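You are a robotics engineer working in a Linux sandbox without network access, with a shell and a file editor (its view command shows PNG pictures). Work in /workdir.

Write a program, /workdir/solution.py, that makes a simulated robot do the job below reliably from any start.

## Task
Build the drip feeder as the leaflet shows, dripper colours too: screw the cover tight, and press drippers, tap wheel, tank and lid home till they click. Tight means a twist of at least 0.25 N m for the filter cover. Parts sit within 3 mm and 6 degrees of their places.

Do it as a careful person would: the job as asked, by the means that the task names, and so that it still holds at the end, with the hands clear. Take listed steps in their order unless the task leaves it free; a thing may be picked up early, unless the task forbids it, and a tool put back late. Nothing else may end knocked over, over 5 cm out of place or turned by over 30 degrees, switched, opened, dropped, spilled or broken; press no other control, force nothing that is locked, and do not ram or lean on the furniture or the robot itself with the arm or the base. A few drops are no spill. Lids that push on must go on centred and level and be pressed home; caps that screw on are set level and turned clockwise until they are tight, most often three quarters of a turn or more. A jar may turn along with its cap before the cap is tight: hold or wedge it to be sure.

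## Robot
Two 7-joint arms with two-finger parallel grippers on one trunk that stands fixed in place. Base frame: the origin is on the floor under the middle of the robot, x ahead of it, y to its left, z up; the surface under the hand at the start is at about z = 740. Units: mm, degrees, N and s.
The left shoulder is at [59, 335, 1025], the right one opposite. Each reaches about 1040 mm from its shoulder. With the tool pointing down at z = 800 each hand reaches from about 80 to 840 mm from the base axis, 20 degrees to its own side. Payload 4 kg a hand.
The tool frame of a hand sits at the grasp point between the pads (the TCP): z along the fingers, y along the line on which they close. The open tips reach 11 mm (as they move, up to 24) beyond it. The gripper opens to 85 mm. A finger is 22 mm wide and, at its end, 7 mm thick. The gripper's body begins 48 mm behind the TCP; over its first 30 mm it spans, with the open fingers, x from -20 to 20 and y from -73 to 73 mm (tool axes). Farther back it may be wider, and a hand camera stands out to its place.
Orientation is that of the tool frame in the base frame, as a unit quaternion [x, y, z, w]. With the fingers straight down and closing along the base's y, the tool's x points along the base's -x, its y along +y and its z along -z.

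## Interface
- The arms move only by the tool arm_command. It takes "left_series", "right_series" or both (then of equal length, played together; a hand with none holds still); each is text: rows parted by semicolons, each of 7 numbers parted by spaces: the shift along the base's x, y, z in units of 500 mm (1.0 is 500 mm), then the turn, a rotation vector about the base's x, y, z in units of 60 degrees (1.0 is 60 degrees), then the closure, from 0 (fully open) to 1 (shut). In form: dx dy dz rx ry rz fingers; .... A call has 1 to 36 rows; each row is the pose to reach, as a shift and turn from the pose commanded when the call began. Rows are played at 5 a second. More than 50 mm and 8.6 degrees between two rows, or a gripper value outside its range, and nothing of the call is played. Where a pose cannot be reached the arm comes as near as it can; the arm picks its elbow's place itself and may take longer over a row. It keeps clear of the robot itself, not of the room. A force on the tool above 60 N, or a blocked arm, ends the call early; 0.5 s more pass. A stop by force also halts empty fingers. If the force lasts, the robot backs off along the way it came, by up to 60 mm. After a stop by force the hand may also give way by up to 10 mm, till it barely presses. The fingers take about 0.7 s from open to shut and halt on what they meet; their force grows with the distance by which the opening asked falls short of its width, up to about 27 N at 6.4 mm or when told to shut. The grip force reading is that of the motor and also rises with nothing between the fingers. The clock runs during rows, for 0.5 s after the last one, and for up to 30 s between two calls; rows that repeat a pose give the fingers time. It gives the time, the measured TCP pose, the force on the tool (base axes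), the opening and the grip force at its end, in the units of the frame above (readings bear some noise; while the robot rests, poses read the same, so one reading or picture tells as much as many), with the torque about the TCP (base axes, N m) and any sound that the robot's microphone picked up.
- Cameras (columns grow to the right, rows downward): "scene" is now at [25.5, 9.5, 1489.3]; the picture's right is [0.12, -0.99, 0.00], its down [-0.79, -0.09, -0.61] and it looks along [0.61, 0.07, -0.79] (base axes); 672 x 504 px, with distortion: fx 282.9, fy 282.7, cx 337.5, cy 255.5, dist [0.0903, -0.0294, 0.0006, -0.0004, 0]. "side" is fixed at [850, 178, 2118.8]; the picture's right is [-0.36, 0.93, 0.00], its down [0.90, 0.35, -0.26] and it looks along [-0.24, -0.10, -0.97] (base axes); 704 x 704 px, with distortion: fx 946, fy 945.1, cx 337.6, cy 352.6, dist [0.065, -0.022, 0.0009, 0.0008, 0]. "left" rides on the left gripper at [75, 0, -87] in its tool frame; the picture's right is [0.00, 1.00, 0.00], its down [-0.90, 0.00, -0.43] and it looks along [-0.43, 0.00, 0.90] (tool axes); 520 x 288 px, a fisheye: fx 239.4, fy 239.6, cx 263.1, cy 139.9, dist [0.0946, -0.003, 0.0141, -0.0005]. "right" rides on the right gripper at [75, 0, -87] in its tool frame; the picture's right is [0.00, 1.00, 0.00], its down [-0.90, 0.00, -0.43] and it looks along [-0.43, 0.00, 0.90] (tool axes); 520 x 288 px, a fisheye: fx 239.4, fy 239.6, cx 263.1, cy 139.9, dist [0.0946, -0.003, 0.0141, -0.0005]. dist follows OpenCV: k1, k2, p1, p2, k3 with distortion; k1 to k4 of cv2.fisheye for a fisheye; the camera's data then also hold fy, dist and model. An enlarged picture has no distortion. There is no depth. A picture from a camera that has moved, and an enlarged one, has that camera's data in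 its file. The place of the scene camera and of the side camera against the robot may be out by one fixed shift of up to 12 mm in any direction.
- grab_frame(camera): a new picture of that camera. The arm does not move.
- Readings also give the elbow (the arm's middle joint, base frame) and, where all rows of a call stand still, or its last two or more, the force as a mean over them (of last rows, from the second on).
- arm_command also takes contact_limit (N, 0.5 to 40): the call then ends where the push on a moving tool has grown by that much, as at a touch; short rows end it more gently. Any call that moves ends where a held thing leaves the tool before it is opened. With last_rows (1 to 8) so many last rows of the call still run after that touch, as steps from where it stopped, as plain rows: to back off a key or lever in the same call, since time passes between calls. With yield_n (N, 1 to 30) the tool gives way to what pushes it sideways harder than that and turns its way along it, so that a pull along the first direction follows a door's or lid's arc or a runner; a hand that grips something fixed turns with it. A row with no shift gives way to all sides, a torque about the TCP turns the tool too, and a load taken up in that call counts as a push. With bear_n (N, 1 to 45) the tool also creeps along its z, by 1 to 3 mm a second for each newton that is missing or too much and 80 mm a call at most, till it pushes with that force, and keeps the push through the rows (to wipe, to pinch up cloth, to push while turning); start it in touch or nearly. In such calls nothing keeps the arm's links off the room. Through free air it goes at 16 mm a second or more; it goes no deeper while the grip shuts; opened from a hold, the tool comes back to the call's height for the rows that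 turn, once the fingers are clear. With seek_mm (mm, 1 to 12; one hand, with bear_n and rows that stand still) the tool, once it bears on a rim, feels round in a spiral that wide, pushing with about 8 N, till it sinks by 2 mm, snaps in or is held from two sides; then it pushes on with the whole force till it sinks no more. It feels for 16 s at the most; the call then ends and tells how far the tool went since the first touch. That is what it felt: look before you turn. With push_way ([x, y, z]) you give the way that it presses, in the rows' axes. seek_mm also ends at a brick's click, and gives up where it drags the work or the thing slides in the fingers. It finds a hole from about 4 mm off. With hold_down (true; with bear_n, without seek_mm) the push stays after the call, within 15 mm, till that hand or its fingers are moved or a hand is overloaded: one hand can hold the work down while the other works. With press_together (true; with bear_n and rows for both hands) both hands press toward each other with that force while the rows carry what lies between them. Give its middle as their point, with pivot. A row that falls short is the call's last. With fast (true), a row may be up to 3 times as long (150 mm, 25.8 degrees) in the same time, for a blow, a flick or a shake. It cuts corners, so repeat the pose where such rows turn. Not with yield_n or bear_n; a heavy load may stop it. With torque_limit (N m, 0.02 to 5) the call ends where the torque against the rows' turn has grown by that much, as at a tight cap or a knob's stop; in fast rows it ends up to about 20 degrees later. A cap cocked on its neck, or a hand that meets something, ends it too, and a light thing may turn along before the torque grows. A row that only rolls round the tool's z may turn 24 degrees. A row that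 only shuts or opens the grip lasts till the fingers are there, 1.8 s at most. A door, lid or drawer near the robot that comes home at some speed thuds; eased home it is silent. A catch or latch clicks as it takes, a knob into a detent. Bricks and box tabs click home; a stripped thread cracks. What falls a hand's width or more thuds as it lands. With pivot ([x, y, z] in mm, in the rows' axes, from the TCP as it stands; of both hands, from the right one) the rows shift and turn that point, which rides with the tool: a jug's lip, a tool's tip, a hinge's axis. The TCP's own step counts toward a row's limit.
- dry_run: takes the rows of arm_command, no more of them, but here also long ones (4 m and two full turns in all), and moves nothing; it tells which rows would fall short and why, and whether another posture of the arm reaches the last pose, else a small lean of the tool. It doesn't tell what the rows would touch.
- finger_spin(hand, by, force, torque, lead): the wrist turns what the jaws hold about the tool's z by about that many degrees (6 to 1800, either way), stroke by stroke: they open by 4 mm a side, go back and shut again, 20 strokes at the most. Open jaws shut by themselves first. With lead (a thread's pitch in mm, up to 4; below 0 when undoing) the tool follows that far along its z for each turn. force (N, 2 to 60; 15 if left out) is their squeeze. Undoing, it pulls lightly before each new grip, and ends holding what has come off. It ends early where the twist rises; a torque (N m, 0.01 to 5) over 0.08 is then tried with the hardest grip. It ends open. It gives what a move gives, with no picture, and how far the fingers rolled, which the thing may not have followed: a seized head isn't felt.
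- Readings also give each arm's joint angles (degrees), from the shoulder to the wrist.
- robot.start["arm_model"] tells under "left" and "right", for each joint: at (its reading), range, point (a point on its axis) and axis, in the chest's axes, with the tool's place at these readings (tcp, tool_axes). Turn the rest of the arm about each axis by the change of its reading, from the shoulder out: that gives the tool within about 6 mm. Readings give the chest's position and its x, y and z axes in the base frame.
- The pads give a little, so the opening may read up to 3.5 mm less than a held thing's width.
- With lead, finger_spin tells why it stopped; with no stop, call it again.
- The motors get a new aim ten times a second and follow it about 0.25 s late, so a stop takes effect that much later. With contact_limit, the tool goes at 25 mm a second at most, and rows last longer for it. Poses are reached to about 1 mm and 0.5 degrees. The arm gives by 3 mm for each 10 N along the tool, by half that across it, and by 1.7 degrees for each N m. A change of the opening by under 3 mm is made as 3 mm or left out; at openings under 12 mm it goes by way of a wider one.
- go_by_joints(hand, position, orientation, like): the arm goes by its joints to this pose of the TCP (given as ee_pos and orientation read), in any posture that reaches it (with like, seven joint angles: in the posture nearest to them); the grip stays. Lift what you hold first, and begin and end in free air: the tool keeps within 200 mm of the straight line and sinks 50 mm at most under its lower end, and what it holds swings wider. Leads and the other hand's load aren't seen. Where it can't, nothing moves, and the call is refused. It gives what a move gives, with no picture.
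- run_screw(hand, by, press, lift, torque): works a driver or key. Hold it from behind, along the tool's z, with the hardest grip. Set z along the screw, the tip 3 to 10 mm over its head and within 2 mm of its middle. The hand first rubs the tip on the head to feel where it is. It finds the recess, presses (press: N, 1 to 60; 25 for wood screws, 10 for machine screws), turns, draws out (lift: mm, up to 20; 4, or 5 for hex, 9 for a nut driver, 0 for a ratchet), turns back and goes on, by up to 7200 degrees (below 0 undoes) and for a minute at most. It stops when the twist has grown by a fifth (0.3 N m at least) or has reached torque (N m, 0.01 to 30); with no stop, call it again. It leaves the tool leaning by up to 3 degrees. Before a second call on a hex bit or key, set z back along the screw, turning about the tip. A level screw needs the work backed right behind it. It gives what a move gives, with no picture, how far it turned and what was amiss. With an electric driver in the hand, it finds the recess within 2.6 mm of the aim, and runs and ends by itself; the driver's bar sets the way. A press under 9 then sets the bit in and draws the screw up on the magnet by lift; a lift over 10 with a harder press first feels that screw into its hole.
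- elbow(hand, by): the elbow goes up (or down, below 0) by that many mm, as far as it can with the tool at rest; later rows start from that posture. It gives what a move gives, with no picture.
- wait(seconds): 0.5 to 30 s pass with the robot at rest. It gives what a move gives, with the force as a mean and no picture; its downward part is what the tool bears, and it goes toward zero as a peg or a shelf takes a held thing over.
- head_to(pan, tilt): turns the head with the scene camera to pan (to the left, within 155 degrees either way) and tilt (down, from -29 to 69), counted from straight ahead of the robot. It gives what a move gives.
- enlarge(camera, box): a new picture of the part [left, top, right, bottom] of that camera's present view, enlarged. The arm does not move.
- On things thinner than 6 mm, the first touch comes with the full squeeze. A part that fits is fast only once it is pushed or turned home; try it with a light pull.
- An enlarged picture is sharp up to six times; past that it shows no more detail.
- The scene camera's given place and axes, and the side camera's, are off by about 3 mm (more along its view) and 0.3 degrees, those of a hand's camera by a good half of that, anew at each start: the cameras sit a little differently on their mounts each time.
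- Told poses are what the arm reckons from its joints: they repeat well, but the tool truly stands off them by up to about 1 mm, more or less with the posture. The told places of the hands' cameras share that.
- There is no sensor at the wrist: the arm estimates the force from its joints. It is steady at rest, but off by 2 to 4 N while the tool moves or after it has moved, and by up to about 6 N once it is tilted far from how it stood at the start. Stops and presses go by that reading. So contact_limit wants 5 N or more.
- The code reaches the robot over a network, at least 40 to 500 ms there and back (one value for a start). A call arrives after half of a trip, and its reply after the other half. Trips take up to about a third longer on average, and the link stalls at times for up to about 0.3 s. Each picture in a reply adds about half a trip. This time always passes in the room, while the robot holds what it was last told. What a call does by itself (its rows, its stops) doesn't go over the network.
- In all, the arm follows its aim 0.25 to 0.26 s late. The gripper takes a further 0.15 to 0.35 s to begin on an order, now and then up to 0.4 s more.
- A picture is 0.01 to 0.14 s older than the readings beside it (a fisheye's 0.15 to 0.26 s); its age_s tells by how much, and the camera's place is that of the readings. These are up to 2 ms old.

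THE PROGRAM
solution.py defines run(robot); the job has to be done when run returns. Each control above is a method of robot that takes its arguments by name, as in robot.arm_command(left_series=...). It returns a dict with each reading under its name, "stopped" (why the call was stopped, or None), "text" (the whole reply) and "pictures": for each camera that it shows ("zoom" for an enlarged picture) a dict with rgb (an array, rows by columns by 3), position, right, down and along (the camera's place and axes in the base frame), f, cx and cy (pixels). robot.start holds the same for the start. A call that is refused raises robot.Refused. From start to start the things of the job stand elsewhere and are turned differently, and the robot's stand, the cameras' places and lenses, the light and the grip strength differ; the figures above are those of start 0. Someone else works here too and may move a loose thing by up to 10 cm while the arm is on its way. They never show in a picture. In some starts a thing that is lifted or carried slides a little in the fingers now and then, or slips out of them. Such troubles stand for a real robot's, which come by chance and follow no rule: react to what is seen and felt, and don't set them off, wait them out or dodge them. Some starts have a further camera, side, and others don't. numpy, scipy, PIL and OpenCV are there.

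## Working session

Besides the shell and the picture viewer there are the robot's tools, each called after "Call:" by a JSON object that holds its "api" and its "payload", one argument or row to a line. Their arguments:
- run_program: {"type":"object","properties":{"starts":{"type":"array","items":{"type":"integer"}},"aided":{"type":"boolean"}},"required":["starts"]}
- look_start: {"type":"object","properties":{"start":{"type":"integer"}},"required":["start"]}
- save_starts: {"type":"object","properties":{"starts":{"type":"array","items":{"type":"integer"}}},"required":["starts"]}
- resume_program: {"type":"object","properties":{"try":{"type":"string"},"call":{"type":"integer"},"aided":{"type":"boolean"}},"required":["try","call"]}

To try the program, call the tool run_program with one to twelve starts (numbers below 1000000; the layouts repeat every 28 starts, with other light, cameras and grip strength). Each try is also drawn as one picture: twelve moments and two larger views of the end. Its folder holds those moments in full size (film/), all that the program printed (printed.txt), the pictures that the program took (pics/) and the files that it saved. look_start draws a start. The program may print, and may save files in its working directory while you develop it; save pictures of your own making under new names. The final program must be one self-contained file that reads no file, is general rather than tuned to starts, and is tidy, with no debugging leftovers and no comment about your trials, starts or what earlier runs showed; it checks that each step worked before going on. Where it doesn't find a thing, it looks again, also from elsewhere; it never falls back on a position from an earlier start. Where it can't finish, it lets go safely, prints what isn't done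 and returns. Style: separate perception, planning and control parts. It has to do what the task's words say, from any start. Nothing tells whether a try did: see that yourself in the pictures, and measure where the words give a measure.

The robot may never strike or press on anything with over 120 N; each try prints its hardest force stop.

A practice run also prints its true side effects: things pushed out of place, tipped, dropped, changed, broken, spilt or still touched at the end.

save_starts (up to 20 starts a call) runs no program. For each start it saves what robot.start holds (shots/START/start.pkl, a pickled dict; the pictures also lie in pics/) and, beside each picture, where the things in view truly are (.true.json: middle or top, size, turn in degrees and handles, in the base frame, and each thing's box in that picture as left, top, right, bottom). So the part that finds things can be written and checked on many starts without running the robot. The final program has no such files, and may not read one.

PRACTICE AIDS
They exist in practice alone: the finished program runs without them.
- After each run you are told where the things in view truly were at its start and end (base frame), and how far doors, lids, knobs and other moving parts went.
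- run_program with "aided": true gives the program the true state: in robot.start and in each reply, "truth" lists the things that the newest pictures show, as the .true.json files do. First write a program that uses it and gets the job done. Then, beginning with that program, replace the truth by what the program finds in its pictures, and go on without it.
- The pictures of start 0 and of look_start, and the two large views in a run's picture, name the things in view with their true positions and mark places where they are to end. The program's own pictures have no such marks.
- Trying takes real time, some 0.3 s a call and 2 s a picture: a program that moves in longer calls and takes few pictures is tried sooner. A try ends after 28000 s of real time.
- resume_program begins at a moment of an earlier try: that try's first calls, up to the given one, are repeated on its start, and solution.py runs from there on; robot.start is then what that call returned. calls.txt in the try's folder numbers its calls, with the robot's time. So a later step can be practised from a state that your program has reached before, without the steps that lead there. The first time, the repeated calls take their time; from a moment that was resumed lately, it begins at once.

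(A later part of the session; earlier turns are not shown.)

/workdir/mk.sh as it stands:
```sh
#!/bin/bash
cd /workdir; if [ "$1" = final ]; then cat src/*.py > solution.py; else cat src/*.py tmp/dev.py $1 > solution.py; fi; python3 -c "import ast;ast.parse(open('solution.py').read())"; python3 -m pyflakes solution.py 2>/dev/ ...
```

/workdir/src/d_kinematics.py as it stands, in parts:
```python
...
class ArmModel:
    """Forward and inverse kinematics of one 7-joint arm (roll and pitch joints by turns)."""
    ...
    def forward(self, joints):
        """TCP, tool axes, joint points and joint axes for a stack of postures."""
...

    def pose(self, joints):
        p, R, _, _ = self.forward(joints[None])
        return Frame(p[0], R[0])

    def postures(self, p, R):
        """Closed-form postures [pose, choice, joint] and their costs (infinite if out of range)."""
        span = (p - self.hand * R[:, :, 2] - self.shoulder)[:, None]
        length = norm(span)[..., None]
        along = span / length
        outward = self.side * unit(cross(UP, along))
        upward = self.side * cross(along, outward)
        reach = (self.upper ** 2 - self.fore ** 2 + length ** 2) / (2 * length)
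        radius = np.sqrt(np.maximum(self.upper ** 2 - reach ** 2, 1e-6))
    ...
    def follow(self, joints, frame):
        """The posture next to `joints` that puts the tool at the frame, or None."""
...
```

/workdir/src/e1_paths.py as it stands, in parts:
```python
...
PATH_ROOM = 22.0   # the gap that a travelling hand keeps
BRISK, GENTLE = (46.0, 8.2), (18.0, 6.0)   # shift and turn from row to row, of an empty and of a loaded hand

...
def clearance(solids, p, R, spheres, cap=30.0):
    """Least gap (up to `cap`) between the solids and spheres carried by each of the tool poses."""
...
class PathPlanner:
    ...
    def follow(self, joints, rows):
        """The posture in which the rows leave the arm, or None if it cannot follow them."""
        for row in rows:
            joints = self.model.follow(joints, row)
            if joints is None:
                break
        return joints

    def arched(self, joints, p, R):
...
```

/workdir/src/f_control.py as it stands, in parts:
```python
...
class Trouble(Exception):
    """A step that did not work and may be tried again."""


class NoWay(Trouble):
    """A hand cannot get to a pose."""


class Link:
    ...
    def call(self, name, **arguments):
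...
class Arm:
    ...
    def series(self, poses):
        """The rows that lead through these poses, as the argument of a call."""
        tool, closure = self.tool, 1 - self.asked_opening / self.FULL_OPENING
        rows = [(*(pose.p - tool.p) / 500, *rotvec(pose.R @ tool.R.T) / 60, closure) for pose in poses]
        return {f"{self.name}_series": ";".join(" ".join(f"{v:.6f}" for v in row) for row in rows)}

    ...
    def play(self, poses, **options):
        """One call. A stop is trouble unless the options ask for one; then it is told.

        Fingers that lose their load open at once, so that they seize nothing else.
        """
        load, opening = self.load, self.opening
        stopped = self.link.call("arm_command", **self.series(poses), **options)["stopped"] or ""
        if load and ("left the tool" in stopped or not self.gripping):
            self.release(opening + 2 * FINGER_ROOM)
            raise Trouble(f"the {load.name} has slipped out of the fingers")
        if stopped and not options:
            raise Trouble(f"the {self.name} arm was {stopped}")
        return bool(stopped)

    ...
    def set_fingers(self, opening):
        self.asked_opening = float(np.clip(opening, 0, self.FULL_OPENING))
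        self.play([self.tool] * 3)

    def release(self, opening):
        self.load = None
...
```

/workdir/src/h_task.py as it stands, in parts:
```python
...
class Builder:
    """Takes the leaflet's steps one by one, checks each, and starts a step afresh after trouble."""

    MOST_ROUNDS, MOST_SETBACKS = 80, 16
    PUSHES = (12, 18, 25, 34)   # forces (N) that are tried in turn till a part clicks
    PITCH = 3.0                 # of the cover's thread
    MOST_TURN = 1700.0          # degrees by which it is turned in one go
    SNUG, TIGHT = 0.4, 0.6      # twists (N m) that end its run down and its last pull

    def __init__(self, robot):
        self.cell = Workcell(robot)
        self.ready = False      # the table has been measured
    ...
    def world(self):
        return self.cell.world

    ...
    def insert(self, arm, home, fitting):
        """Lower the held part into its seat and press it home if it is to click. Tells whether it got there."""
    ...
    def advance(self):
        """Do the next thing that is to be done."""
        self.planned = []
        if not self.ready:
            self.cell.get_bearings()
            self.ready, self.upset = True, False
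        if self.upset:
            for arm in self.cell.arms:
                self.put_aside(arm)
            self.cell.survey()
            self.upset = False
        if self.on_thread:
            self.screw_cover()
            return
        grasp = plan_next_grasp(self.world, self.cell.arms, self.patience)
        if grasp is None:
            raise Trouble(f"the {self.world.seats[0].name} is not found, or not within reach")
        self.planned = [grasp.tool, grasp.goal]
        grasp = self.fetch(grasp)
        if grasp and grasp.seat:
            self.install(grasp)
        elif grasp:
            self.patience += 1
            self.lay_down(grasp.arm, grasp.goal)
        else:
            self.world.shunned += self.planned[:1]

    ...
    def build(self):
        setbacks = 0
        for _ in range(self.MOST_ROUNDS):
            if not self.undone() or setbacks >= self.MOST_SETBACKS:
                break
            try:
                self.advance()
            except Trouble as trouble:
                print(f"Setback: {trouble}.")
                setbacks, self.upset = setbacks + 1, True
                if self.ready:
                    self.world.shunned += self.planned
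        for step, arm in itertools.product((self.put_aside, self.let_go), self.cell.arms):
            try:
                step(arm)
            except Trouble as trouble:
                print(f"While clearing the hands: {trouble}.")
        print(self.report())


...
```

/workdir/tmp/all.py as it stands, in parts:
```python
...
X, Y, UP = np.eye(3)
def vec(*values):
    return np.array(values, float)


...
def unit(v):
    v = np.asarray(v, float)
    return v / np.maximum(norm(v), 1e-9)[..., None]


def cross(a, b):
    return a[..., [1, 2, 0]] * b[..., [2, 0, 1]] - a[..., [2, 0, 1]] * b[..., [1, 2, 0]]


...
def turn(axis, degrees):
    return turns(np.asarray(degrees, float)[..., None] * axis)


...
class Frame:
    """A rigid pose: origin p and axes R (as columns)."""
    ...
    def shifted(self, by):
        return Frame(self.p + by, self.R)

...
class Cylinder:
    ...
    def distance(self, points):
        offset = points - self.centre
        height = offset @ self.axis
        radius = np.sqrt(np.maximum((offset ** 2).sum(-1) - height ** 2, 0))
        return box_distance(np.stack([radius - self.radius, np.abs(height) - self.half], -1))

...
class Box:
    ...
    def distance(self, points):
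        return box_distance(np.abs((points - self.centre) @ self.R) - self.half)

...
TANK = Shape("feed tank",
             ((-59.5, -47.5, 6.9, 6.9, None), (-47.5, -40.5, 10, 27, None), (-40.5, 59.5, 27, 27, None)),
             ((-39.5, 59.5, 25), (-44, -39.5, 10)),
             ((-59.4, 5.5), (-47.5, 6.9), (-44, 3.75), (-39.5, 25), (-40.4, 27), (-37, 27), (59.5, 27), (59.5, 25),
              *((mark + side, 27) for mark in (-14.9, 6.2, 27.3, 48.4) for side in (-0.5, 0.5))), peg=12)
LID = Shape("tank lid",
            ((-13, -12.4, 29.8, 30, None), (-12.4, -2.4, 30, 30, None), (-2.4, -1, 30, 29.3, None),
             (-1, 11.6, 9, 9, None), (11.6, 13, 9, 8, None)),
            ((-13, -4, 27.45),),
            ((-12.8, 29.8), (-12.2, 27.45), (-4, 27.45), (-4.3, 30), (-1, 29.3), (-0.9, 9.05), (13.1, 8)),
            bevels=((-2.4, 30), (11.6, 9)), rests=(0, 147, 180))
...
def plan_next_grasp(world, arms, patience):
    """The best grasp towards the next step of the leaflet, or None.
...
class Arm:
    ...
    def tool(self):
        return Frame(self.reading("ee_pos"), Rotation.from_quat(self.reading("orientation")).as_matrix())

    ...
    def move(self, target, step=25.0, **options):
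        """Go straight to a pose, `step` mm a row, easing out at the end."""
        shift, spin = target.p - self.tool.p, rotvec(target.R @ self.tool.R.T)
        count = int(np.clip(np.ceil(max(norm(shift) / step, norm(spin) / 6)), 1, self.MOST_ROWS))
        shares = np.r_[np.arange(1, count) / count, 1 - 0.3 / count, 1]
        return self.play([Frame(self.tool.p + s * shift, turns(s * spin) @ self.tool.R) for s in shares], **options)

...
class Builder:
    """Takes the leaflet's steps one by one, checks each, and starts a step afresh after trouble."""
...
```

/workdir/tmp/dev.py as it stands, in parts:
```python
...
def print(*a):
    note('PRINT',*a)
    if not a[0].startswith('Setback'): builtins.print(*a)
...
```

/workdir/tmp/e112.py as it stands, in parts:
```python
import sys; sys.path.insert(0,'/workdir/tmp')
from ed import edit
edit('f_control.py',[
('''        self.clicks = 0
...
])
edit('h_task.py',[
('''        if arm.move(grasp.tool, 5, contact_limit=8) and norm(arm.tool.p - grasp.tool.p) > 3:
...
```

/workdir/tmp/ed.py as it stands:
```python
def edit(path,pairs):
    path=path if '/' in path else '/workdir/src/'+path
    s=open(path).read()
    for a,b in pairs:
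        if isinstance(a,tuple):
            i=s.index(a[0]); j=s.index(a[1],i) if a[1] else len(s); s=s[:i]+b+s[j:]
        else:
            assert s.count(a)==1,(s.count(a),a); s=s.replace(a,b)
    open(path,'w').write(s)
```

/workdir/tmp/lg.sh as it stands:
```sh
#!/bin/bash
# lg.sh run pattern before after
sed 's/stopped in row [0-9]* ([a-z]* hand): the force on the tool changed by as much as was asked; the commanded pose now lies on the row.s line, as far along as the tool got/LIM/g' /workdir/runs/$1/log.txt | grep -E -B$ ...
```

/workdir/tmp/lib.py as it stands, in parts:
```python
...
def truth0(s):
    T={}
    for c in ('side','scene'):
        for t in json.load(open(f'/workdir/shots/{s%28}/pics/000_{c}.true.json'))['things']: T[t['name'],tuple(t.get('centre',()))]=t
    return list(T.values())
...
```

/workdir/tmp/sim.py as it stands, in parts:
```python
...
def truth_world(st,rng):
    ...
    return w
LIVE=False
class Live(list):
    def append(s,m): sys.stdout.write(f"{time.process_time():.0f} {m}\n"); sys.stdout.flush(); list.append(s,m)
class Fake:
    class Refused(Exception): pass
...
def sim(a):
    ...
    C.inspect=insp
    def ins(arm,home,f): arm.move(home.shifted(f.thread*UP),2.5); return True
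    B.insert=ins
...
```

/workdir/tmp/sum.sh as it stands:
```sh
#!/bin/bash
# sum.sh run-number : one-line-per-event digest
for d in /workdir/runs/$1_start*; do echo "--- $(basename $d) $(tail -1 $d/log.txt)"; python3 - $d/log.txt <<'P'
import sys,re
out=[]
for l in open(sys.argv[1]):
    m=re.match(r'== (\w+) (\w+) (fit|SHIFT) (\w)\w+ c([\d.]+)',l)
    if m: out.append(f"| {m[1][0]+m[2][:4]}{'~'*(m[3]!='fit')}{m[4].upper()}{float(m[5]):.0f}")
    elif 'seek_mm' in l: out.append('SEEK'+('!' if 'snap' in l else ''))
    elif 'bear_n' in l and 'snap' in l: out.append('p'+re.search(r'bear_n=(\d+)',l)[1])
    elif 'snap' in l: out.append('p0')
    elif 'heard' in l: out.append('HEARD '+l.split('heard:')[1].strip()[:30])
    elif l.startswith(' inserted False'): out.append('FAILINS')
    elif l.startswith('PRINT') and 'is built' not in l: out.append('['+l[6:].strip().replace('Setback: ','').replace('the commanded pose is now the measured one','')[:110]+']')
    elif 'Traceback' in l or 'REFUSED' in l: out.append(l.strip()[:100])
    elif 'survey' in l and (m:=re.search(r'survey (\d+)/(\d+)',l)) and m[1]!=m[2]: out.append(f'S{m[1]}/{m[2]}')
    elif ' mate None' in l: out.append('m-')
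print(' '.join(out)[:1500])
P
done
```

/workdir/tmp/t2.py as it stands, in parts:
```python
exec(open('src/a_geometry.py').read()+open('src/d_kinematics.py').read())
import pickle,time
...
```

Call:
{"api": "run_program", "payload": {
  "starts": [12,13,7,16],
  "aided": true
}}

```text
start 12: the program ran to its end; ended at 1149 s after 528 calls; force stops 0; side effects: none; picture: runs/020_start12/film.png
truly, at the start (base frame, mm): filter screen middle [521.0, 41.0, 766.0], turned 84.0 degrees; orange seal middle [781.0, 50.0, 756.0], turned 139.0 degrees; filter cover middle [631.0, 378.0, 774.0], turned -177.0 degrees; feed tank middle [895.0, 309.0, 767.0], turned -84.0 degrees; tank lid middle [698.0, 252.0, 763.0], turned 67.0 degrees; tap wheel middle [726.0, -234.0, 757.0], turned -127.0 degrees; red dripper middle [515.0, -34.0, 750.0], turned 46.0 degrees; green dripper middle [539.0, -309.0, 750.0], turned 102.0 degrees; blue dripper middle [665.0, -130.0, 773.0], turned -90.0 degrees; red dripper middle [624.0, -103.0, 760.0], turned 13.0 degrees; blue dripper middle [639.0, -149.0, 760.0], turned -28.0 degrees; green dripper middle [663.0, -295.0, 751.0], turned -151.0 degrees; straining cloth middle [670.0, -451.0, 760.0], its own corners [[636.0, -395.0, 741.0], [621.0, -495.0, 741.0], [692.0, -530.0, 741.0], [728.0, -355.0, 741.0]], 29% lying open; feeder base middle [657.0, 60.0, 780.0], turned -90.0 degrees; plywood board middle [690.0, 60.0, 755.0], turned -90.0 degrees
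truly, at the end (base frame, mm): filter screen middle [693.0, 106.0, 792.0], turned 144.0 degrees; orange seal middle [693.0, 106.0, 819.0], turned -45.0 degrees; filter cover middle [693.0, 106.0, 820.0], turned 145.0 degrees; feed tank middle [693.0, 106.0, 890.0], turned -110.0 degrees; tank lid middle [693.0, 106.0, 954.0], turned 179.0 degrees; tap wheel middle [693.0, 1.0, 797.0], turned 52.0 degrees; red dripper middle [619.0, 161.0, 794.0], turned 86.0 degrees; green dripper middle [619.0, 121.0, 794.0], turned 159.0 degrees; blue dripper middle [619.0, 81.0, 794.0], turned -90.0 degrees; red dripper middle [619.0, 41.0, 794.0], turned -75.0 degrees; blue dripper middle [619.0, 1.0, 794.0], turned -134.0 degrees; green dripper middle [619.0, -39.0, 794.0], turned -112.0 degrees; straining cloth middle [670.0, -451.0, 760.0], its own corners [[636.0, -395.0, 741.0], [621.0, -495.0, 741.0], [692.0, -530.0, 741.0], [728.0, -355.0, 741.0]], 29% lying open
The drip feeder is built.

start 13: the program ran to its end; ended at 1496 s after 563 calls; force stops 0; side effects: none; picture: runs/020_start13/film.png
truly, at the start (base frame, mm): filter screen middle [505.0, 195.0, 776.0], turned -90.0 degrees; orange seal middle [676.0, 78.0, 756.0], turned 156.0 degrees; filter cover middle [498.0, 282.0, 774.0], turned 172.0 degrees; feed tank middle [651.0, 348.0, 777.0], turned -112.0 degrees; tank lid middle [697.0, 210.0, 763.0], turned 55.0 degrees; tap wheel middle [620.0, -255.0, 757.0], turned 52.0 degrees; red dripper middle [536.0, -321.0, 760.0], turned 82.0 degrees; green dripper middle [536.0, -238.0, 760.0], turned 10.0 degrees; blue dripper middle [539.0, -284.0, 760.0], turned -8.0 degrees; red dripper middle [513.0, -363.0, 750.0], turned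 -16.0 degrees; blue dripper middle [415.0, -130.0, 750.0], turned -101.0 degrees; green dripper middle [580.0, -359.0, 750.0], turned -141.0 degrees; feeder base middle [557.0, 10.0, 780.0], turned -90.0 degrees; plywood board middle [590.0, 10.0, 755.0], turned -90.0 degrees; straining cloth middle [570.0, -501.0, 760.0], its own corners [[536.0, -445.0, 741.0], [521.0, -545.0, 741.0], [592.0, -580.0, 741.0], [628.0, -405.0, 741.0]], 29% lying open; drip feeder leaflet middle [863.0, 3.0, 873.0], turned -90.0 degrees
truly, at the end (base frame, mm): filter screen middle [592.0, 55.0, 792.0], turned -60.0 degrees; orange seal middle [592.0, 55.0, 819.0], turned 162.0 degrees; filter cover middle [592.0, 55.0, 820.0], turned -23.0 degrees; feed tank middle [592.0, 55.0, 890.0], turned 59.0 degrees; tank lid middle [592.0, 55.0, 954.0], turned -164.0 degrees; tap wheel middle [592.0, -50.0, 797.0], turned 89.0 degrees; red dripper middle [518.0, -10.0, 794.0], turned -104.0 degrees; green dripper middle [518.0, -90.0, 794.0], turned -50.0 degrees; blue dripper middle [518.0, -50.0, 794.0], turned -126.0 degrees; red dripper middle [518.0, 110.0, 794.0], turned -170.0 degrees; blue dripper middle [518.0, 30.0, 794.0], turned -139.0 degrees; green dripper middle [518.0, 70.0, 794.0], turned 168.0 degrees; straining cloth middle [570.0, -501.0, 760.0], its own corners [[536.0, -445.0, 741.0], [521.0, -545.0, 741.0], [592.0, -580.0, 741.0], [628.0, -405.0, 741.0]], 29% lying open
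The drip feeder is built.

start 7: the program ran to its end; ended at 1283 s after 563 calls; force stops 0; side effects: none; picture: runs/020_start7/film.png
truly, at the start (base frame, mm): filter screen middle [555.0, 95.0, 776.0], turned -90.0 degrees; orange seal middle [761.0, -115.0, 756.0], turned 65.0 degrees; filter cover middle [554.0, 278.0, 770.0], turned 131.0 degrees; feed tank middle [751.0, 85.0, 777.0], turned -78.0 degrees; tank lid middle [763.0, 31.0, 763.0], turned -72.0 degrees; tap wheel middle [776.0, -318.0, 754.0], turned -97.0 degrees; red dripper middle [491.0, -139.0, 750.0], turned 77.0 degrees; green dripper middle [584.0, -475.0, 750.0], turned 165.0 degrees; blue dripper middle [639.0, -478.0, 750.0], turned 30.0 degrees; red dripper middle [457.0, -175.0, 750.0], turned 6.0 degrees; blue dripper middle [586.0, -308.0, 760.0], turned -26.0 degrees; green dripper middle [509.0, -466.0, 750.0], turned 176.0 degrees; feeder base middle [607.0, -90.0, 780.0], turned -90.0 degrees; plywood board middle [640.0, -90.0, 755.0], turned -90.0 degrees
truly, at the end (base frame, mm): filter screen middle [643.0, -44.0, 792.0], turned -110.0 degrees; orange seal middle [644.0, -44.0, 819.0], turned -168.0 degrees; filter cover middle [643.0, -45.0, 820.0], turned -118.0 degrees; feed tank middle [643.0, -45.0, 890.0], turned -46.0 degrees; tank lid middle [643.0, -45.0, 954.0], turned 150.0 degrees; tap wheel middle [643.0, -150.0, 797.0], turned 109.0 degrees; red dripper middle [569.0, -110.0, 794.0], turned 94.0 degrees; green dripper middle [569.0, -189.0, 794.0], turned -131.0 degrees; blue dripper middle [569.0, -70.0, 794.0], turned 149.0 degrees; red dripper middle [569.0, 10.0, 794.0], turned -5.0 degrees; blue dripper middle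 [569.0, -149.0, 794.0], turned -105.0 degrees; green dripper middle [569.0, -30.0, 794.0], turned 180.0 degrees; straining cloth middle [620.0, -601.0, 760.0], its own corners [[586.0, -545.0, 741.0], [571.0, -645.0, 741.0], [642.0, -680.0, 741.0], [678.0, -505.0, 741.0]], 29% lying open
The drip feeder is built.

start 16: the program ran to its end; ended at 2225 s after 1761 calls; force stops 0; side effects: df seal on the floor; picture: runs/020_start16/film.png
truly, at the start (base frame, mm): filter screen middle [505.0, 295.0, 776.0], turned -90.0 degrees; orange seal middle [727.0, 35.0, 752.0], turned 65.0 degrees; filter cover middle [435.0, 400.0, 770.0], turned 175.0 degrees; feed tank middle [696.0, 482.0, 772.0], turned 44.0 degrees; tank lid middle [707.0, 127.0, 763.0], turned -109.0 degrees; tap wheel middle [710.0, -127.0, 757.0], turned 73.0 degrees; red dripper middle [532.0, -280.0, 750.0], turned -65.0 degrees; green dripper middle [600.0, -175.0, 760.0], turned -32.0 degrees; blue dripper middle [565.0, -80.0, 773.0], turned -90.0 degrees; red dripper middle [537.0, -196.0, 760.0], turned -28.0 degrees; blue dripper middle [579.0, -220.0, 760.0], turned 115.0 degrees; green dripper middle [470.0, -260.0, 750.0], turned 115.0 degrees; feeder base middle [557.0, 110.0, 780.0], turned -90.0 degrees; plywood board middle [590.0, 110.0, 755.0], turned -90.0 degrees; drip feeder leaflet middle [860.0, 110.0, 873.0], turned -90.0 degrees
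truly, at the end (base frame, mm): filter screen middle [592.0, 155.0, 792.0], turned -70.0 degrees; orange seal middle [419.0, -896.0, 15.0], turned -145.0 degrees; filter cover middle [386.0, 474.0, 764.0], turned -55.0 degrees; feed tank middle [385.0, 822.0, 767.0], turned -48.0 degrees; tank lid middle [350.0, 181.0, 753.0], turned 99.0 degrees; tap wheel middle [592.0, 50.0, 797.0], turned 68.0 degrees; red dripper middle [518.0, 210.0, 794.0], turned -161.0 degrees; green dripper middle [518.0, 10.0, 794.0], turned 150.0 degrees; blue dripper middle [518.0, 130.0, 794.0], turned -92.0 degrees; red dripper middle [518.0, 90.0, 794.0], turned -137.0 degrees; blue dripper middle [518.0, 50.0, 794.0], turned -105.0 degrees; green dripper middle [518.0, 170.0, 794.0], turned -171.0 degrees; straining cloth middle [570.0, -401.0, 760.0], its own corners [[536.0, -345.0, 741.0], [521.0, -445.0, 741.0], [592.0, -480.0, 741.0], [628.0, -305.0, 741.0]], 29% lying open
Not done: orange seal, filter cover, feed tank, tank lid.
```

```bash
cd /workdir; tmp/sum.sh 020 | cut -c1-900; tmp/lg.sh 020_start16 "FLIP" 0 0 200; tmp/lg.sh 020_start13 "FLIP" 0 0 200
```

```text
--- 020_start12 END cpu 349.41 t 1149.3 calls 528
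HEARD thud HEARD thud HEARD thud | bdripR2 p18 | gdripR4 p25 | rdripL4 p18 | gdripR5 SEEK p18 | rdrip~L2 | rdripR5 p18 | bdrip~L4 | bdripR4 p18 | twheeL2 p12 | fscreL3 | osealL3 | fcoveL0 | ftank~L3 [the feed tank has slipped out of the fingers.] | ftank~L3 | ftankL2 p25 | tlidL2 | tlid~L6 | tlidL2 p18
--- 020_start13 END cpu 724.64 t 1495.5 calls 563
HEARD thud HEARD thud HEARD thud | bdripL4 p18 | rdripR5 p25 | rdripR6 p18 | gdripR6 p18 | bdrip~L4 | bdripR4 p18 | gdrip~R2 | gdripR5 p18 | twhee~R8 | twheeR3 p0 | fscreL3 | oseal~L9 [the fingers missed the orange seal.] | oseal~L9 [the left arm was stopped in row 3 (left hand): the held thing left the tool; .] S3/4 | oseal~L10 HEARD thud, thud hardest press of ba [the orange seal is not where it was.] | osealL4 | fcoveL6 | ftankL2 SEEK p25 | tlidL2 p18
--- 020_start16 END cpu 649.55 t 2225.1 calls 1761
HEARD thud HEARD thud HEARD thud HEARD thud | bdripL2 | bdripL1 p18 | rdripR5 p18 | gdripR5 p18 | gdripR7 p12 | bdrip~R1 | bdripR5 p18 | rdrip~R3 | rdripR5 SEEK p18 | twhee~L9 | twheeR4 p12 | fscreL3 | oseal~R10 | osealR6 [the right arm was stopped in row 3 (right hand): the held thing left the tool; .] S3/4 | osealR6 HEARD thud, thud, thud, thud [the orange seal is not where it was.] S3/4 S0/1 S0/1 S0/1 S0/1 S0/1 S0/1 S0/1 S0/1 S0/1 S0/1 S0/1 S0/1 [the orange seal is not found, or not within reach.] S3/4 S0/1 S0/1 S0/1 S0/1 S0/1 S0/1 S0/1 S0/1 S0/1 S0/1 S0/1 S0/1 [the orange seal is not found, or not within reach.] S3/4 S0/1 S0/1 S0/1 S0/1 S0/1 S0/1 S0/1 S0/1 S0/1 S0/1 S0/1 S0/1 [the orange seal is not found, or not within reach.] S3/4 S0/1 S0/1 S0/1 S0/1 S0/1 S0/1 S0/1 S0/1 S0/1 S0/1 S0/1 S0/1 [the orange seal is not found, or not within reach.] S3/4 S0/1 S0/1 S0/1 S0/1 S0/1 S0/1 S0/1 
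--- 020_start7 END cpu 487.68 t 1283.4 calls 563
HEARD thud stopped in row 13 (right  HEARD thud HEARD thud HEARD thud | rdripR4 p18 | bdripR5 p18 | gdripR5 p25 | gdripR5 p18 | rdripR8 | rdrip~R1 | rdripR5 p18 | bdrip~R4 | bdripR6 p18 | twheeR1 | twhee~R9 HEARD thud stopped in row 29 (right  [the tap wheel has slipped out of the fingers.] | twheeR1 p12 | fscreR3 | osealR3 | fcove~R8 [the filter cover is not where it was.] | fcove~R5 | fcoveR1 [the filter cover has slipped out of the fingers.] S2/3 | fcoveL1 | ftankL2 p25 | tlidL2 SEEK p12
FLIP tap wheel tilt 120.0 at [408.2 -27.  870.1]
--
FLIPPED [('tap wheel', 180, [410.0, -57.0, 747.0])]
--
FLIP orange seal tilt 164.4 at [404.7  32.6 872.6]
--
FLIPPED [('orange seal', 180, [404.0, 21.0, 746.0])]
--
FLIP filter cover tilt 132.98 at [396.9 454.6 862.2]
--
FLIPPED [('filter cover', 180, [386.0, 474.0, 764.0])]
--
FLIP tank lid tilt 139.51 at [394.   94.4 869.4]
--
FLIPPED [('tank lid', 0, [350.0, 181.0, 753.0])]
FLIP tap wheel tilt 120.47 at [ 465.6 -380.3  870.2]
--
FLIPPED [('tap wheel', 180, [303.0, -502.0, 747.0])]
--
FLIP orange seal tilt 119.31 at [409.   25.3 870.4]
--
FLIPPED [('orange seal', 180, [357.0, 115.0, 746.0])]
--
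FLIP filter cover tilt 119.76 at [498.1 407.3 864.8]
--
FLIPPED [('filter cover', 137, [504.0, 441.0, 766.0])]
--
FLIP trouble Trouble('the left arm was stopped in row 28 (left hand): the arm was blocked (upper arm on something outside); the commanded pose is now the measured one')
```

```bash
cd /workdir; tmp/lg.sh 020_start16 "== orange seal SHIFT" 0 36 210; echo; tmp/lg.sh 020_start13 "blocked" 6 4 260 | head -30
```

```text
== orange seal SHIFT right c9.8 at [402.4  20.6 746.7] ax [-0.8  0.   0.6] mid [-7.  -0.  20.5] open 47.73 z [-0.4  0.7 -0.6] gz [ 0.1 -0.6 -0.8] 131.7s
  #391 t898 l 22 p [380.  559.6 999.6] F [-0.5 -2.   1.5] Tz -0.38 o 36.4 g 0.0
  #393 t904 r 24 p [436.8 -40.7 804.2] F [-2.2  2.   0.8] Tz -0.2 o 48.0 g 0.0
 d76 again orange seal moved [1.5 1.4 0.7] ax [-0.0, 0.01, -1.0] s 0.7 err [-0.1  0.9  1.4] tilt 180/180
  #395 t908 r 2 p [440.1 -38.  805.3] F [-2.   1.5  0.4] Tz -0.19 o 48.0 g 0.1
  #396 t909 r 3 p [422.8 -10.5 782.2] F [-0.1  1.6 -0.1] Tz 0.06 o 48.0 g 0.0
  #397 t912 r 8 contact_limit=8 p [410.   10.9 764.9] F [-0.7  0.8  1.7] Tz -0.06 o 48.0 g 0.1
  #398 t914 r 3 p [410.1  10.8 765. ] F [-0.8  0.5  1.9] Tz -0.09 o 28.8 g 9.4
  #399 t916 r 5 p [410.6  10.4 814.9] F [-0.4  1.   0. ] Tz -0.09 o 28.8 g 8.6
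  #401 t921 r 20 p [371.8  17.9 791.9] F [-0.7  1.7 -0.9] Tz -0.03 o 28.8 g 9.3
  #402 t922 r 6 contact_limit=6 p [371.8  18.1 770. ] F [ 1.6  1.5 -2.2] Tz -0.22 o 28.8 g 8.7
  #403 t925 r 3 p [371.7  17.8 770. ] F [ 1.6  1.5 -2.1] Tz -0.22 o 45.2 g 0.1
  #404 t926 r 6 p [366.1  52.5 818.2] F [ 0.5  1.  -1. ] Tz -0.14 o 45.2 g 0.1
 d77 again orange seal moved [-0.1  0.5 -2.3] ax [0.18, -0.98, 0.0] s 0.55 err [0.1 2.1 0.3] tilt 90/90
== orange seal fit right c5.9 at [375.1   1.1 755.3] ax [ 0.7 -0.  -0.7] mid [-8.8 -0.  23.3] open 48.0 z [-0.1  0.7 -0.7] gz [ 0.   0.7 -0.7] 1.4s
  #407 t937 r 23 p [367.9 -35.2 845.3] F [-0.5  0.6  1.3] Tz -0.08 o 48.0 g 0.1
  #409 t939 r 5 p [387.8 -69.7 815.2] F [-1.8  2.2 -0.7] Tz -0.18 o 48.0 g 0.1
 d78 again orange seal moved [ 0.5 -3.8 -0.2] ax [0.18, -0.98, -0.0] s 0.49 err [ 0.7 -1.7  0.1] tilt 90/90
  #411 t943 r 2 p [389.3 -73.5 815.1] F [-0.9  2.6 -0.9] Tz -0.12 o 48.0 g 0.1
  #412 t945 r 3 p [382.2 -45.8 786.6] F [-2.5  1.4  1.6] Tz -0.25 o 48.0 g 0.1
  #413 t947 r 7 contact_limit=8 p [380.7 -24.7 764.8] F [-0.4  1.   0.7] Tz 0.13 o 48.0 g 0.0
  #414 t949 r 3 p [381.  -24.8 765.1] F [-0.3  0.7  1. ] Tz -0.06 o 29.1 g 5.8 STOP stopped in row 3 (right hand): the held thing left the tool; the commanded pose is now the measured one stopped in row 3 (righ
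PRINT Setback: the right arm was stopped in row 3 (right hand): the held thing left the tool; the commanded pose is now the measured one.
  #416 t955 r 23 p [ 379.9 -560.2  999.6] F [ 1.7  0.4 -0.9] Tz -0.03 o 28.8 g 5.9
 d79 survey 3/4 4s [73, 66, 44]
== orange seal fit right c6.3 at [375.7  -2.7 755.1] ax [-0.6  0.  -0.8] mid [ 8.5  0.  23.6] open 48.0 z [-0.1  0.8 -0.6] gz [ 0.5  0.3 -0.8] 1.3s
  #426 t968 r 15 p [390.8 -82.6 802.5] F [-0.9  2.6  2.2] Tz -0.1 o 47.6 g 0.0 heard: thud, thud, thud, thud
 d80 again orange seal NONE err [-44.3 893.3 739.1] tilt 90/90
PRINT Setback: the orange seal is not where it was.
  #429 t974 r 15 p [ 379.6 -560.2  999.3] F [1.  1.2 0.7] Tz -0.08 o 47.6 g 0.2
 d81 survey 3/4 4s [74, 65, 43]
  #439 t987 l 23 p [ 483.4  178.9 1026. ] F [-1.2 -1.2  0.5] Tz -0.29 o 85.2 g 0.1
  #441 t988 l 5 p [ 470.7  130.  1030.1] F [-0.3 -0.4 -0.4] Tz -0.25 o 85.2 g 0.1
 d82 survey 0/1 0s []
  #447 t995 l 23 p [ 470.1  289.2 1030.8] F [ 0.  -0.3 -0.2] Tz -0.29 o 85.2 g 0.1
  #449 t1000 l 22 p [ 469.9  445.7 1029.5] F [ 0.5 -0.7  0.5] Tz -0.13 o 85.2 g 0.0
  #451 t1003 l 7 p [ 470.3  480.4 1030. ] F [-0.7 -1.7 -0.3] Tz -0.34 o 85.2 g 0.0

 d7 again tank lid moved [ 1.6 -2.  -0.1] ax [-0.0, 0.0, 1.0] s 0.72 err [-1.7 -0.7 -0.1] tilt 0/0
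  #107 t300 l 2 p [645.8 210.5 828.7] F [ 0.9  0.1 -0.6] Tz 0.05 o 75.2 g 0.0
  #108 t302 l 3 p [672.2 209.  796.4] F [ 0.2  1.1 -0.1] Tz 0.09 o 75.2 g 0.1
  #109 t304 l 7 contact_limit=8 p [690.6 210.  774.4] F [0.4 0.4 0. ] Tz 0.02 o 75.2 g 0.1
  #110 t306 l 3 p [690.4 210.  774.7] F [ 0.4  0.4 -0.2] Tz 0.02 o 58.9 g 41.3
  #111 t308 l 5 p [690.5 209.9 825.2] F [ 0.6 -0.7 -0.4] Tz 0.14 o 58.9 g 41.3
  #113 t316 l 32 p [420.1  51.  881.7] F [-1.2  0.9  2.9] Tz 0.21 o 58.9 g 41.9 STOP stopped in row 28 (left hand): the arm was blocked (upper arm on something outside); the commanded pose is now the measured one the left upper arm leant on something, up to 67
FLIP trouble Trouble('the left arm was stopped in row 28 (left hand): the arm was blocked (upper arm on something outside); the commanded pose is now the measured one')
 d8 held slid [-2. -0.  0.] swung [ 0.2  0.  -0.1] s 0.76 err [ 0.6  0.9 -0. ] tilt 131/131
  #116 t326 l 36 p [233.8  74.9 867.6] F [ 1.   0.3 -2.2] Tz -0.09 o 58.9 g 41.5 hardest press of base, trunk or arm so far: 66 N stops so far: 1
  #118 t330 l 14 p [387.9  25.4 789.2] F [ 0.1 -0.3 -1.4] Tz -0.04 o 58.9 g 41.5 hardest press of base, trunk or arm so far: 66 N stops so far: 1
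  #119 t332 l 6 contact_limit=6 p [387.3  24.7 768. ] F [ 0.5 -0.7 -1. ] Tz 0.0 o 58.9 g 40.9 hardest press of base, trunk or arm so far: 66 N stops so far: 1
```

```bash
cd /workdir; for f in runs/01[5-9]*/log.txt runs/02*/log.txt; do awk -v f=$f '/^== /{n=$2" "$3" "$4} /^  #/{ if(p){print "      next:",$3,$4,substr($0,index($0," o "),16); p=0} if(/left the tool/){print f,n,"before",last,"at",$1,$4,substr($0,index($0," o "),16); p=1} last=substr($0,index($0," o "),16)}' $f; done | sed 's/runs.//;s/.log.txt//' | paste - - | cut -c1-170
```

```text
016_start21 green dripper SHIFT before  o 0.0 g 22.8 at #185 4  o 0.0 g 25.8 ST	      next: r 18  o 0.0 g 25.4
016_start24 blue dripper SHIFT before  o 38.4 g 33.9 at #146 15  o 0.0 g 26.6 ST	      next: r wait  o 0.0 g 27.3
016_start5 green dripper SHIFT before  o 0.0 g 23.2 at #269 4  o 0.0 g 27.1 ST	      next: r 10  o 0.0 g 26.6
018_start11 tap wheel fit before  o 31.6 g 26.7 at #328 19  o 0.0 g 21.6 ST	      next: r wait  o 0.0 g 22.0
018_start11 tap wheel fit before  o 31.2 g 0.1 at #496 20  o 0.0 g 21.3 ST	      next: r wait  o 48.0 g 0.0
018_start17 green dripper fit before  o 20.5 g 29.8 at #118 36  o 0.0 g 22.2 ST	      next: r wait  o 0.0 g 22.5
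019_start0 filter cover fit before  o 38.4 g 0.0 at #552 20  o 26.8 g 1.4 ST	      next: r wait  o 38.4 g 0.1
019_start12 orange seal SHIFT before  o 28.8 g 7.8 at #391 19  o 26.0 g 0.1 ST	      next: r wait  o 26.0 g 0.0
019_start12 filter cover fit before  o 58.0 g 31.5 at #682 3  o 29.1 g 35.1 S	      next: r wait  o 29.1 g 34.6
019_start12 filter cover fit before  o 29.1 g 34.6 at #686 21  o 0.0 g 28.3 ST	      next: r wait  o 0.0 g 27.9
019_start12 filter cover SHIFT before  o 58.9 g 34.7 at #722 18  o 47.7 g 0.0 ST	      next: r wait  o 85.2 g 0.1
019_start13 orange seal fit before  o 48.4 g 0.4 at #393 3  o 30.0 g 7.9 ST	      next: r 24  o 26.4 g 0.1
019_start4  before  o 59.9 g 44.0 at #121 36  o 7.3 g 1.7 STO	      next: r wait  o 84.8 g 0.0
019_start7  before  o 58.8 g 29.0 at #79 5  o 43.6 g 1.3 ST	      next: r wait  o 26.8 g 0.0
019_start7 tank lid SHIFT before  o 59.6 g 28.6 at #630 23  o 23.2 g 2.1 ST	      next: r wait  o 75.2 g 0.1
020_start12 feed tank SHIFT before  o 53.6 g 34.5 at #435 5  o 42.5 g 1.6 ST	      next: l 3  o 59.5 g 0.0
020_start13 orange seal SHIFT before  o 47.6 g 0.0 ha at #412 3  o 29.6 g 10.2 S	      next: l 13  o 28.4 g 9.7 ha
020_start16 orange seal fit before  o 48.0 g 0.0 at #414 3  o 29.1 g 5.8 ST	      next: r 23  o 28.8 g 5.9
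020_start7  before  o 31.6 g 28.4 at #39 32  o 0.0 g 21.1 ST	      next: r 3  o 38.0 g 0.1
020_start7 tap wheel SHIFT before  o 30.8 g 28.8 at #317 32  o 0.0 g 22.2 ST	      next: r 3  o 36.8 g 0.1
020_start7 filter cover fit before  o 58.0 g 28.9 at #453 20  o 0.0 g 15.9 ST	      next: r 3  o 64.4 g 0.2
```

```bash
cd /workdir; export OMP_NUM_THREADS=1 OPENBLAS_NUM_THREADS=1; cat > tmp/e113.py <<'E'
import sys; sys.path.insert(0,'/workdir/tmp')
from ed import edit
edit('f_control.py',[
('''["stopped"] or ""
        if load and ("left the tool" in stopped or not self.gripping):
''','''["stopped"]
        if load and (not self.gripping or stopped and self.opening < opening - 2.5):
'''),
('''        self.play([self.tool] * 3)

''','''        self.link.call("arm_command", **self.series([self.tool] * 3))

'''),
('''class NoWay(Trouble):
    """A hand cannot get to a pose."""
''','''    weight = 1   # how many setbacks it counts for


class NoWay(Trouble):
    """A hand cannot get to a pose."""


class NoGrasp(Trouble):
    """The next part is not to be found, or no hand can take it."""
    weight = 4
'''),
('''tried again."""


    weight''','''tried again."""
    weight'''),
])
edit('h_task.py',[
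('''raise Trouble(f"the {self.world.seats[0].name} is not found''','''raise NoGrasp(f"the {self.world.seats[0].name} is not found'''),
("setbacks + 1, True","setbacks + trouble.weight, True"),
("MOST_SETBACKS = 80, 16","MOST_SETBACKS = 90, 24"),
])
edit('d_kinematics.py',[
('''    def pose(self, joints):
        p, R, _, _ = self.forward(joints[None])
        return Frame(p[0], R[0])
''','''    def forearm(self, joints):
        """Points [posture, point] along the forearm, from the elbow on."""
        points = self.forward(joints)[2]
        return points[:, 3:4] + vec(0, 0.25, 0.5, 0.75)[:, None] * (points[:, 5:6] - points[:, 3:4])
'''),
])
edit('e1_paths.py',[
('''        """The posture in which the rows leave the arm, or None if it cannot follow them."""
        for row in rows:
            joints = self.model.follow(joints, row)
            if joints is None:
                break
        return joints
''','''        """The posture in which the rows leave the arm; None if it cannot follow them or its forearm has no room."""
        postures = [joints]
        for row in rows:
            postures.append(self.model.follow(postures[-1], row))
            if postures[-1] is None:
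                return None
        points = self.model.forearm(np.array(postures))
        gaps = np.min([solid.distance(points).min(1) for solid in self.solids if not isinstance(solid, Heap)], 0)
        return postures[-1] if gaps.min() >= min(gaps[0] - 5, FOREARM_ROOM) else None
'''),
('''BRISK, GENTLE''','''FOREARM_ROOM = 80.0   # and the middle line of its forearm
BRISK, GENTLE'''),
])
E
python3 tmp/e113.py; grep -n "\.pose(" src/*.py tmp/dev.py tmp/flip.py; sed -n '/^class Trouble/,/^class Link/p' src/f_control.py; grep -n "solids = " src/g_cell.py
```

```text
class Trouble(Exception):
    """A step that did not work and may be tried again."""
    weight = 1   # how many setbacks it counts for


class NoWay(Trouble):
    """A hand cannot get to a pose."""


class NoGrasp(Trouble):
    """The next part is not to be found, or no hand can take it."""
    weight = 4


class Link:
23:        solids = obstacles(self.world, arm.model) + self.world.heaps if self.world else []
```

```bash
cd /workdir; export OMP_NUM_THREADS=1 OPENBLAS_NUM_THREADS=1; cat > tmp/e114.py <<'E'
import sys; sys.path.insert(0,'/workdir/tmp')
from ed import edit
edit('e1_paths.py',[
('''        points = self.model.forearm(np.array(postures))
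        gaps = np.min([solid.distance(points).min(1) for solid in self.solids if not isinstance(solid, Heap)], 0)
        return postures[-1] if gaps.min() >= min(gaps[0] - 5, FOREARM_ROOM) else None
''','''        gaps = clearance(self.solids, *self.model.forearm(np.array(postures)), FOREARM_ROOM)
        return postures[-1] if gaps.min() > gaps[0] - 10 else None
'''),
('''FOREARM_ROOM = 80.0   # and the middle line of its forearm
''','''FOREARM_ROOM = 30.0
'''),
])
edit('d_kinematics.py',[
(('''    def forearm(''','''    def postures('''),'''    def forearm(self, joints):
        """The elbow's places, axes whose z runs from there to the wrist, and spheres that stand for the forearm."""
        _, _, points, directions = self.forward(joints)
        along = unit(points[:, 5] - points[:, 3])
        axes = np.stack([directions[:, 3], cross(along, directions[:, 3]), along], -1)
        return points[:, 3], axes, np.array([(0, 0, share * self.fore, 60) for share in (0, 0.25, 0.5, 0.75)])

'''),
])
edit('/workdir/tmp/sim.py',[("LIVE=False","""LIVE=False
def _pose(self,q):
    p,R,_,_=self.forward(q[None]); return Frame(p[0],R[0])
ArmModel.pose=_pose"""),("arm.move(home.shifted(f.thread*UP),2.5); return True","arm.move(home.shifted(f.thread*UP),2.5); C.link.clicks+=f.clicks; return True")])
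E
python3 tmp/e114.py; timeout 570 python3 tmp/sim.py 2 0 2 4 6 8 10 12 14 16 19 20 22 | cut -c1-300
```

```text
 2 70s rows 1480 red drR5 blue dL6 green R5 (via) blue dR6 red dr~L1 red drR6 (via) green ~L4 green R4 tap whR1 filterR3 orangeL3 filterL1 feed tL3 tank lL2
 0 81s rows 1883 green R5 green R5 red dr~R1 red drL4 blue d~R1 blue dR5 red dr~R2 red drL6 (via) blue d~L4 blue dR5 (via) tap whR1 filterR4 orangeR3 filterL1 (via) feed tL3 tank lL2
 4 47s rows 1310 green R1 red drR4 red drR6 blue dR6 green ~R3 green R4 blue d~R4 blue dR5 (via) tap whR1 filterL3 orangeL3 filterL1 feed tL2 tank lL2
 6 64s rows 1459 red drR4 blue dR5 blue dR5 green ~L1 green L5 green ~R1 (via) green R6 red dr~R2 red drR5 tap whR1 filterL4 orangeL3 filterL0 feed tL3 tank lL2
 8 59s rows 1521 red drR5 green R6 green R6 red dr~R3 red drR5 blue d~L4 blue dR5 (via) blue d~L4 (via) blue dR4 tap whR1 filterL3 orangeL3 filterL1 feed tL2 tank lL1 (via) (via)
10 45s rows 1467 blue dR1 red drL4 red drR4 green R6 green ~R1 green L5 blue d~R1 blue dR8 (via) tap whR1 filterR3 orangeR3 filterL1 feed tL2 tank lL2
14 48s rows 1465 green R5 red drR4 (via) red drR5 (via) blue d~R3 blue dR4 blue d~R3 blue dR5 green ~R4 green R5 tap whR1 filterL3 orangeL4 filterL1 feed t~L4 (via) feed tL2 tank lL2
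12 72s rows 1337 blue dR1 red drR4 green L5 green R6 red dr~L2 red drR5 blue d~L4 blue dR5 tap whR1 filterL3 orangeL3 filterL0
16 49s rows 1375 blue dR1 red drL5 green R6 (via) green R5 blue d~R1 blue dR5 red dr~R4 red drR6 tap whR1 filterL3 orangeR5 (via) filterL0 feed tL2 tank lL1 (via) (via)
19 58s rows 1416 green L4 red drR4 red drR5 green ~R1 green R5 blue d~L1 blue dR5 blue d~R2 blue dR5 tap whR1 filterL3 orangeL3 filterL1 feed tL2 tank lL2
20 54s rows 1589 blue dR1 green R5 green R6 (via) blue d~R1 blue dR6 red dr~L2 red drL4 red dr~L3 red drL5 tap whR1 (via) filterL3 orangeL3 filterL1 feed t~L2 feed tL2 tank lL2 (via) (via)
The drip feeder is built.
The drip feeder is built.
The drip feeder is built.
The drip feeder is built.
The drip feeder is built.
The drip feeder is built.
The drip feeder is built.
The drip feeder is built.
The drip feeder is built.
Setback: the feed tank is not found, or not within reach.
Setback: the feed tank is not found, or not within reach.
Setback: the feed tank is not found, or not within reach.
Setback: the feed tank is not found, or not within reach.
Setback: the feed tank is not found, or not within reach.
Setback: the feed tank is not found, or not within reach.
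Not done: feed tank, tank lid.
The drip feeder is built.
The drip feeder is built.
22 52s rows 1487 red drL4 red drR5 blue dR5 green ~L1 green R5 blue d~R2 blue dR5 (via) green ~R1 green R5 tap whR1 filterR3 orangeL3 filterL1 feed tL3 tank lL2 (via) (via)
```

```bash
cd /workdir; export OMP_NUM_THREADS=1 OPENBLAS_NUM_THREADS=1; cat > tmp/t59.py <<'E'
from sim import *
rng=np.random.default_rng(212); R=Fake(12); B=Builder(R); C=B.cell; W=truth_world(12,rng)
tank=next(p for p in W.loose if p.shape is TANK); print(tank.centre,tank.axis,'leaflet',W.leaflet.centre,[ (t['name'],t['centre'],t['yaw'],t['tilt']) for t in truth0(12) if 'tank' in t['name'] or 'leaf' in t['name']])
W.seats=[s for s in W.seats if s.shape in(TANK,LID)]; W.loose=[p for p in W.loose if p.shape in(TANK,LID)]
for a in (0,90,180,270):
    t=replace(tank,axis=turn(UP,a)@tank.axis); W.loose[0]=t
    g=plan_next_grasp(W,C.arms,0); print(t.axis,g and (round(g.cost,1),g.seat is not None,g.tool.R[:,2]))
E
python3 tmp/t59.py; tmp/lg.sh 020_start12 "== feed tank" 0 3 200 | head -12
```

```text
[895. 309. 767.] [0.99 0.1  0.  ] leaflet [864.  60. 740.] [('feed tank', [895.0, 309.0, 767.0], -84.0, 90), ('tank lid', [698.0, 252.0, 763.0], 67.0, 0)]
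[0.99 0.1  0.  ] None
[-0.1   0.99  0.  ] (np.float64(2.7), True, array([ 0.47, -0.5 , -0.73]))
[-0.99 -0.1   0.  ] (np.float64(2.3), True, array([ 0.57, -0.23, -0.79]))
[ 0.1  -0.99  0.  ] (np.float64(2.8), True, array([ 0.49,  0.1 , -0.86]))
== feed tank SHIFT left c2.7 at [892.  310.4 766.7] ax [-0.8  0.   0.6] mid [ 4.  -0.  15.4] open 69.54 z [ 0.6  0.1 -0.8] gz [-0.5  0.3 -0.8] 2.1s
  #429 t953 l 10 p [839.9 305.1 834.4] F [-1.4 -1.4  2.8] Tz 0.03 o 69.1 g 0.0
 d105 again feed tank moved [ 1.5 -2.5 -0.5] ax [0.99, 0.1, -0.0] s 0.81 err [-1.5 -1.1 -0.8] tilt 90/90
  #431 t957 l 2 p [842.  302.6 833.9] F [-0.8  1.1  2.4] Tz -0.1 o 69.1 g 0.1
--
== feed tank SHIFT left c3.3 at [892.1 301.2 766.7] ax [0.9 0.  0.3] mid [-0.  -0.  15.4] open 69.54 z [ 0.3  0.  -0.9] gz [ 0.2 -0.4 -0.9] 2.2s
  #448 t982 l 20 p [862.4 297.6 846.3] F [-2.5  1.3  4. ] Tz -0.04 o 69.8 g 0.1
 d107 again feed tank moved [ 4.1 -2.8  0.7] ax [1.0, 0.1, -0.0] s 0.89 err [ 1.2 -1.6  0.4] tilt 90/90
  #450 t985 l 2 p [867.5 296.  847.7] F [-2.5  0.8  2.2] Tz -0.09 o 69.8 g 0.1
--
== feed tank fit left c1.6 at [480.4 474.3 767.4] ax [ 0.7  0.  -0.7] mid [-7.1  0.  23.3] open 70.0 z [-0.4  0.6 -0.7] gz [-0.1 -0.7 -0.7] 0.8s
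  #462 t1010 l 12 p [514.9 410.8 827.2] F [-4.3  1.8  1.4] Tz -0.33 o 70.1 g 0.0
```

```bash
cd /workdir; ./mk.sh; echo ok
```

```text
ok
```

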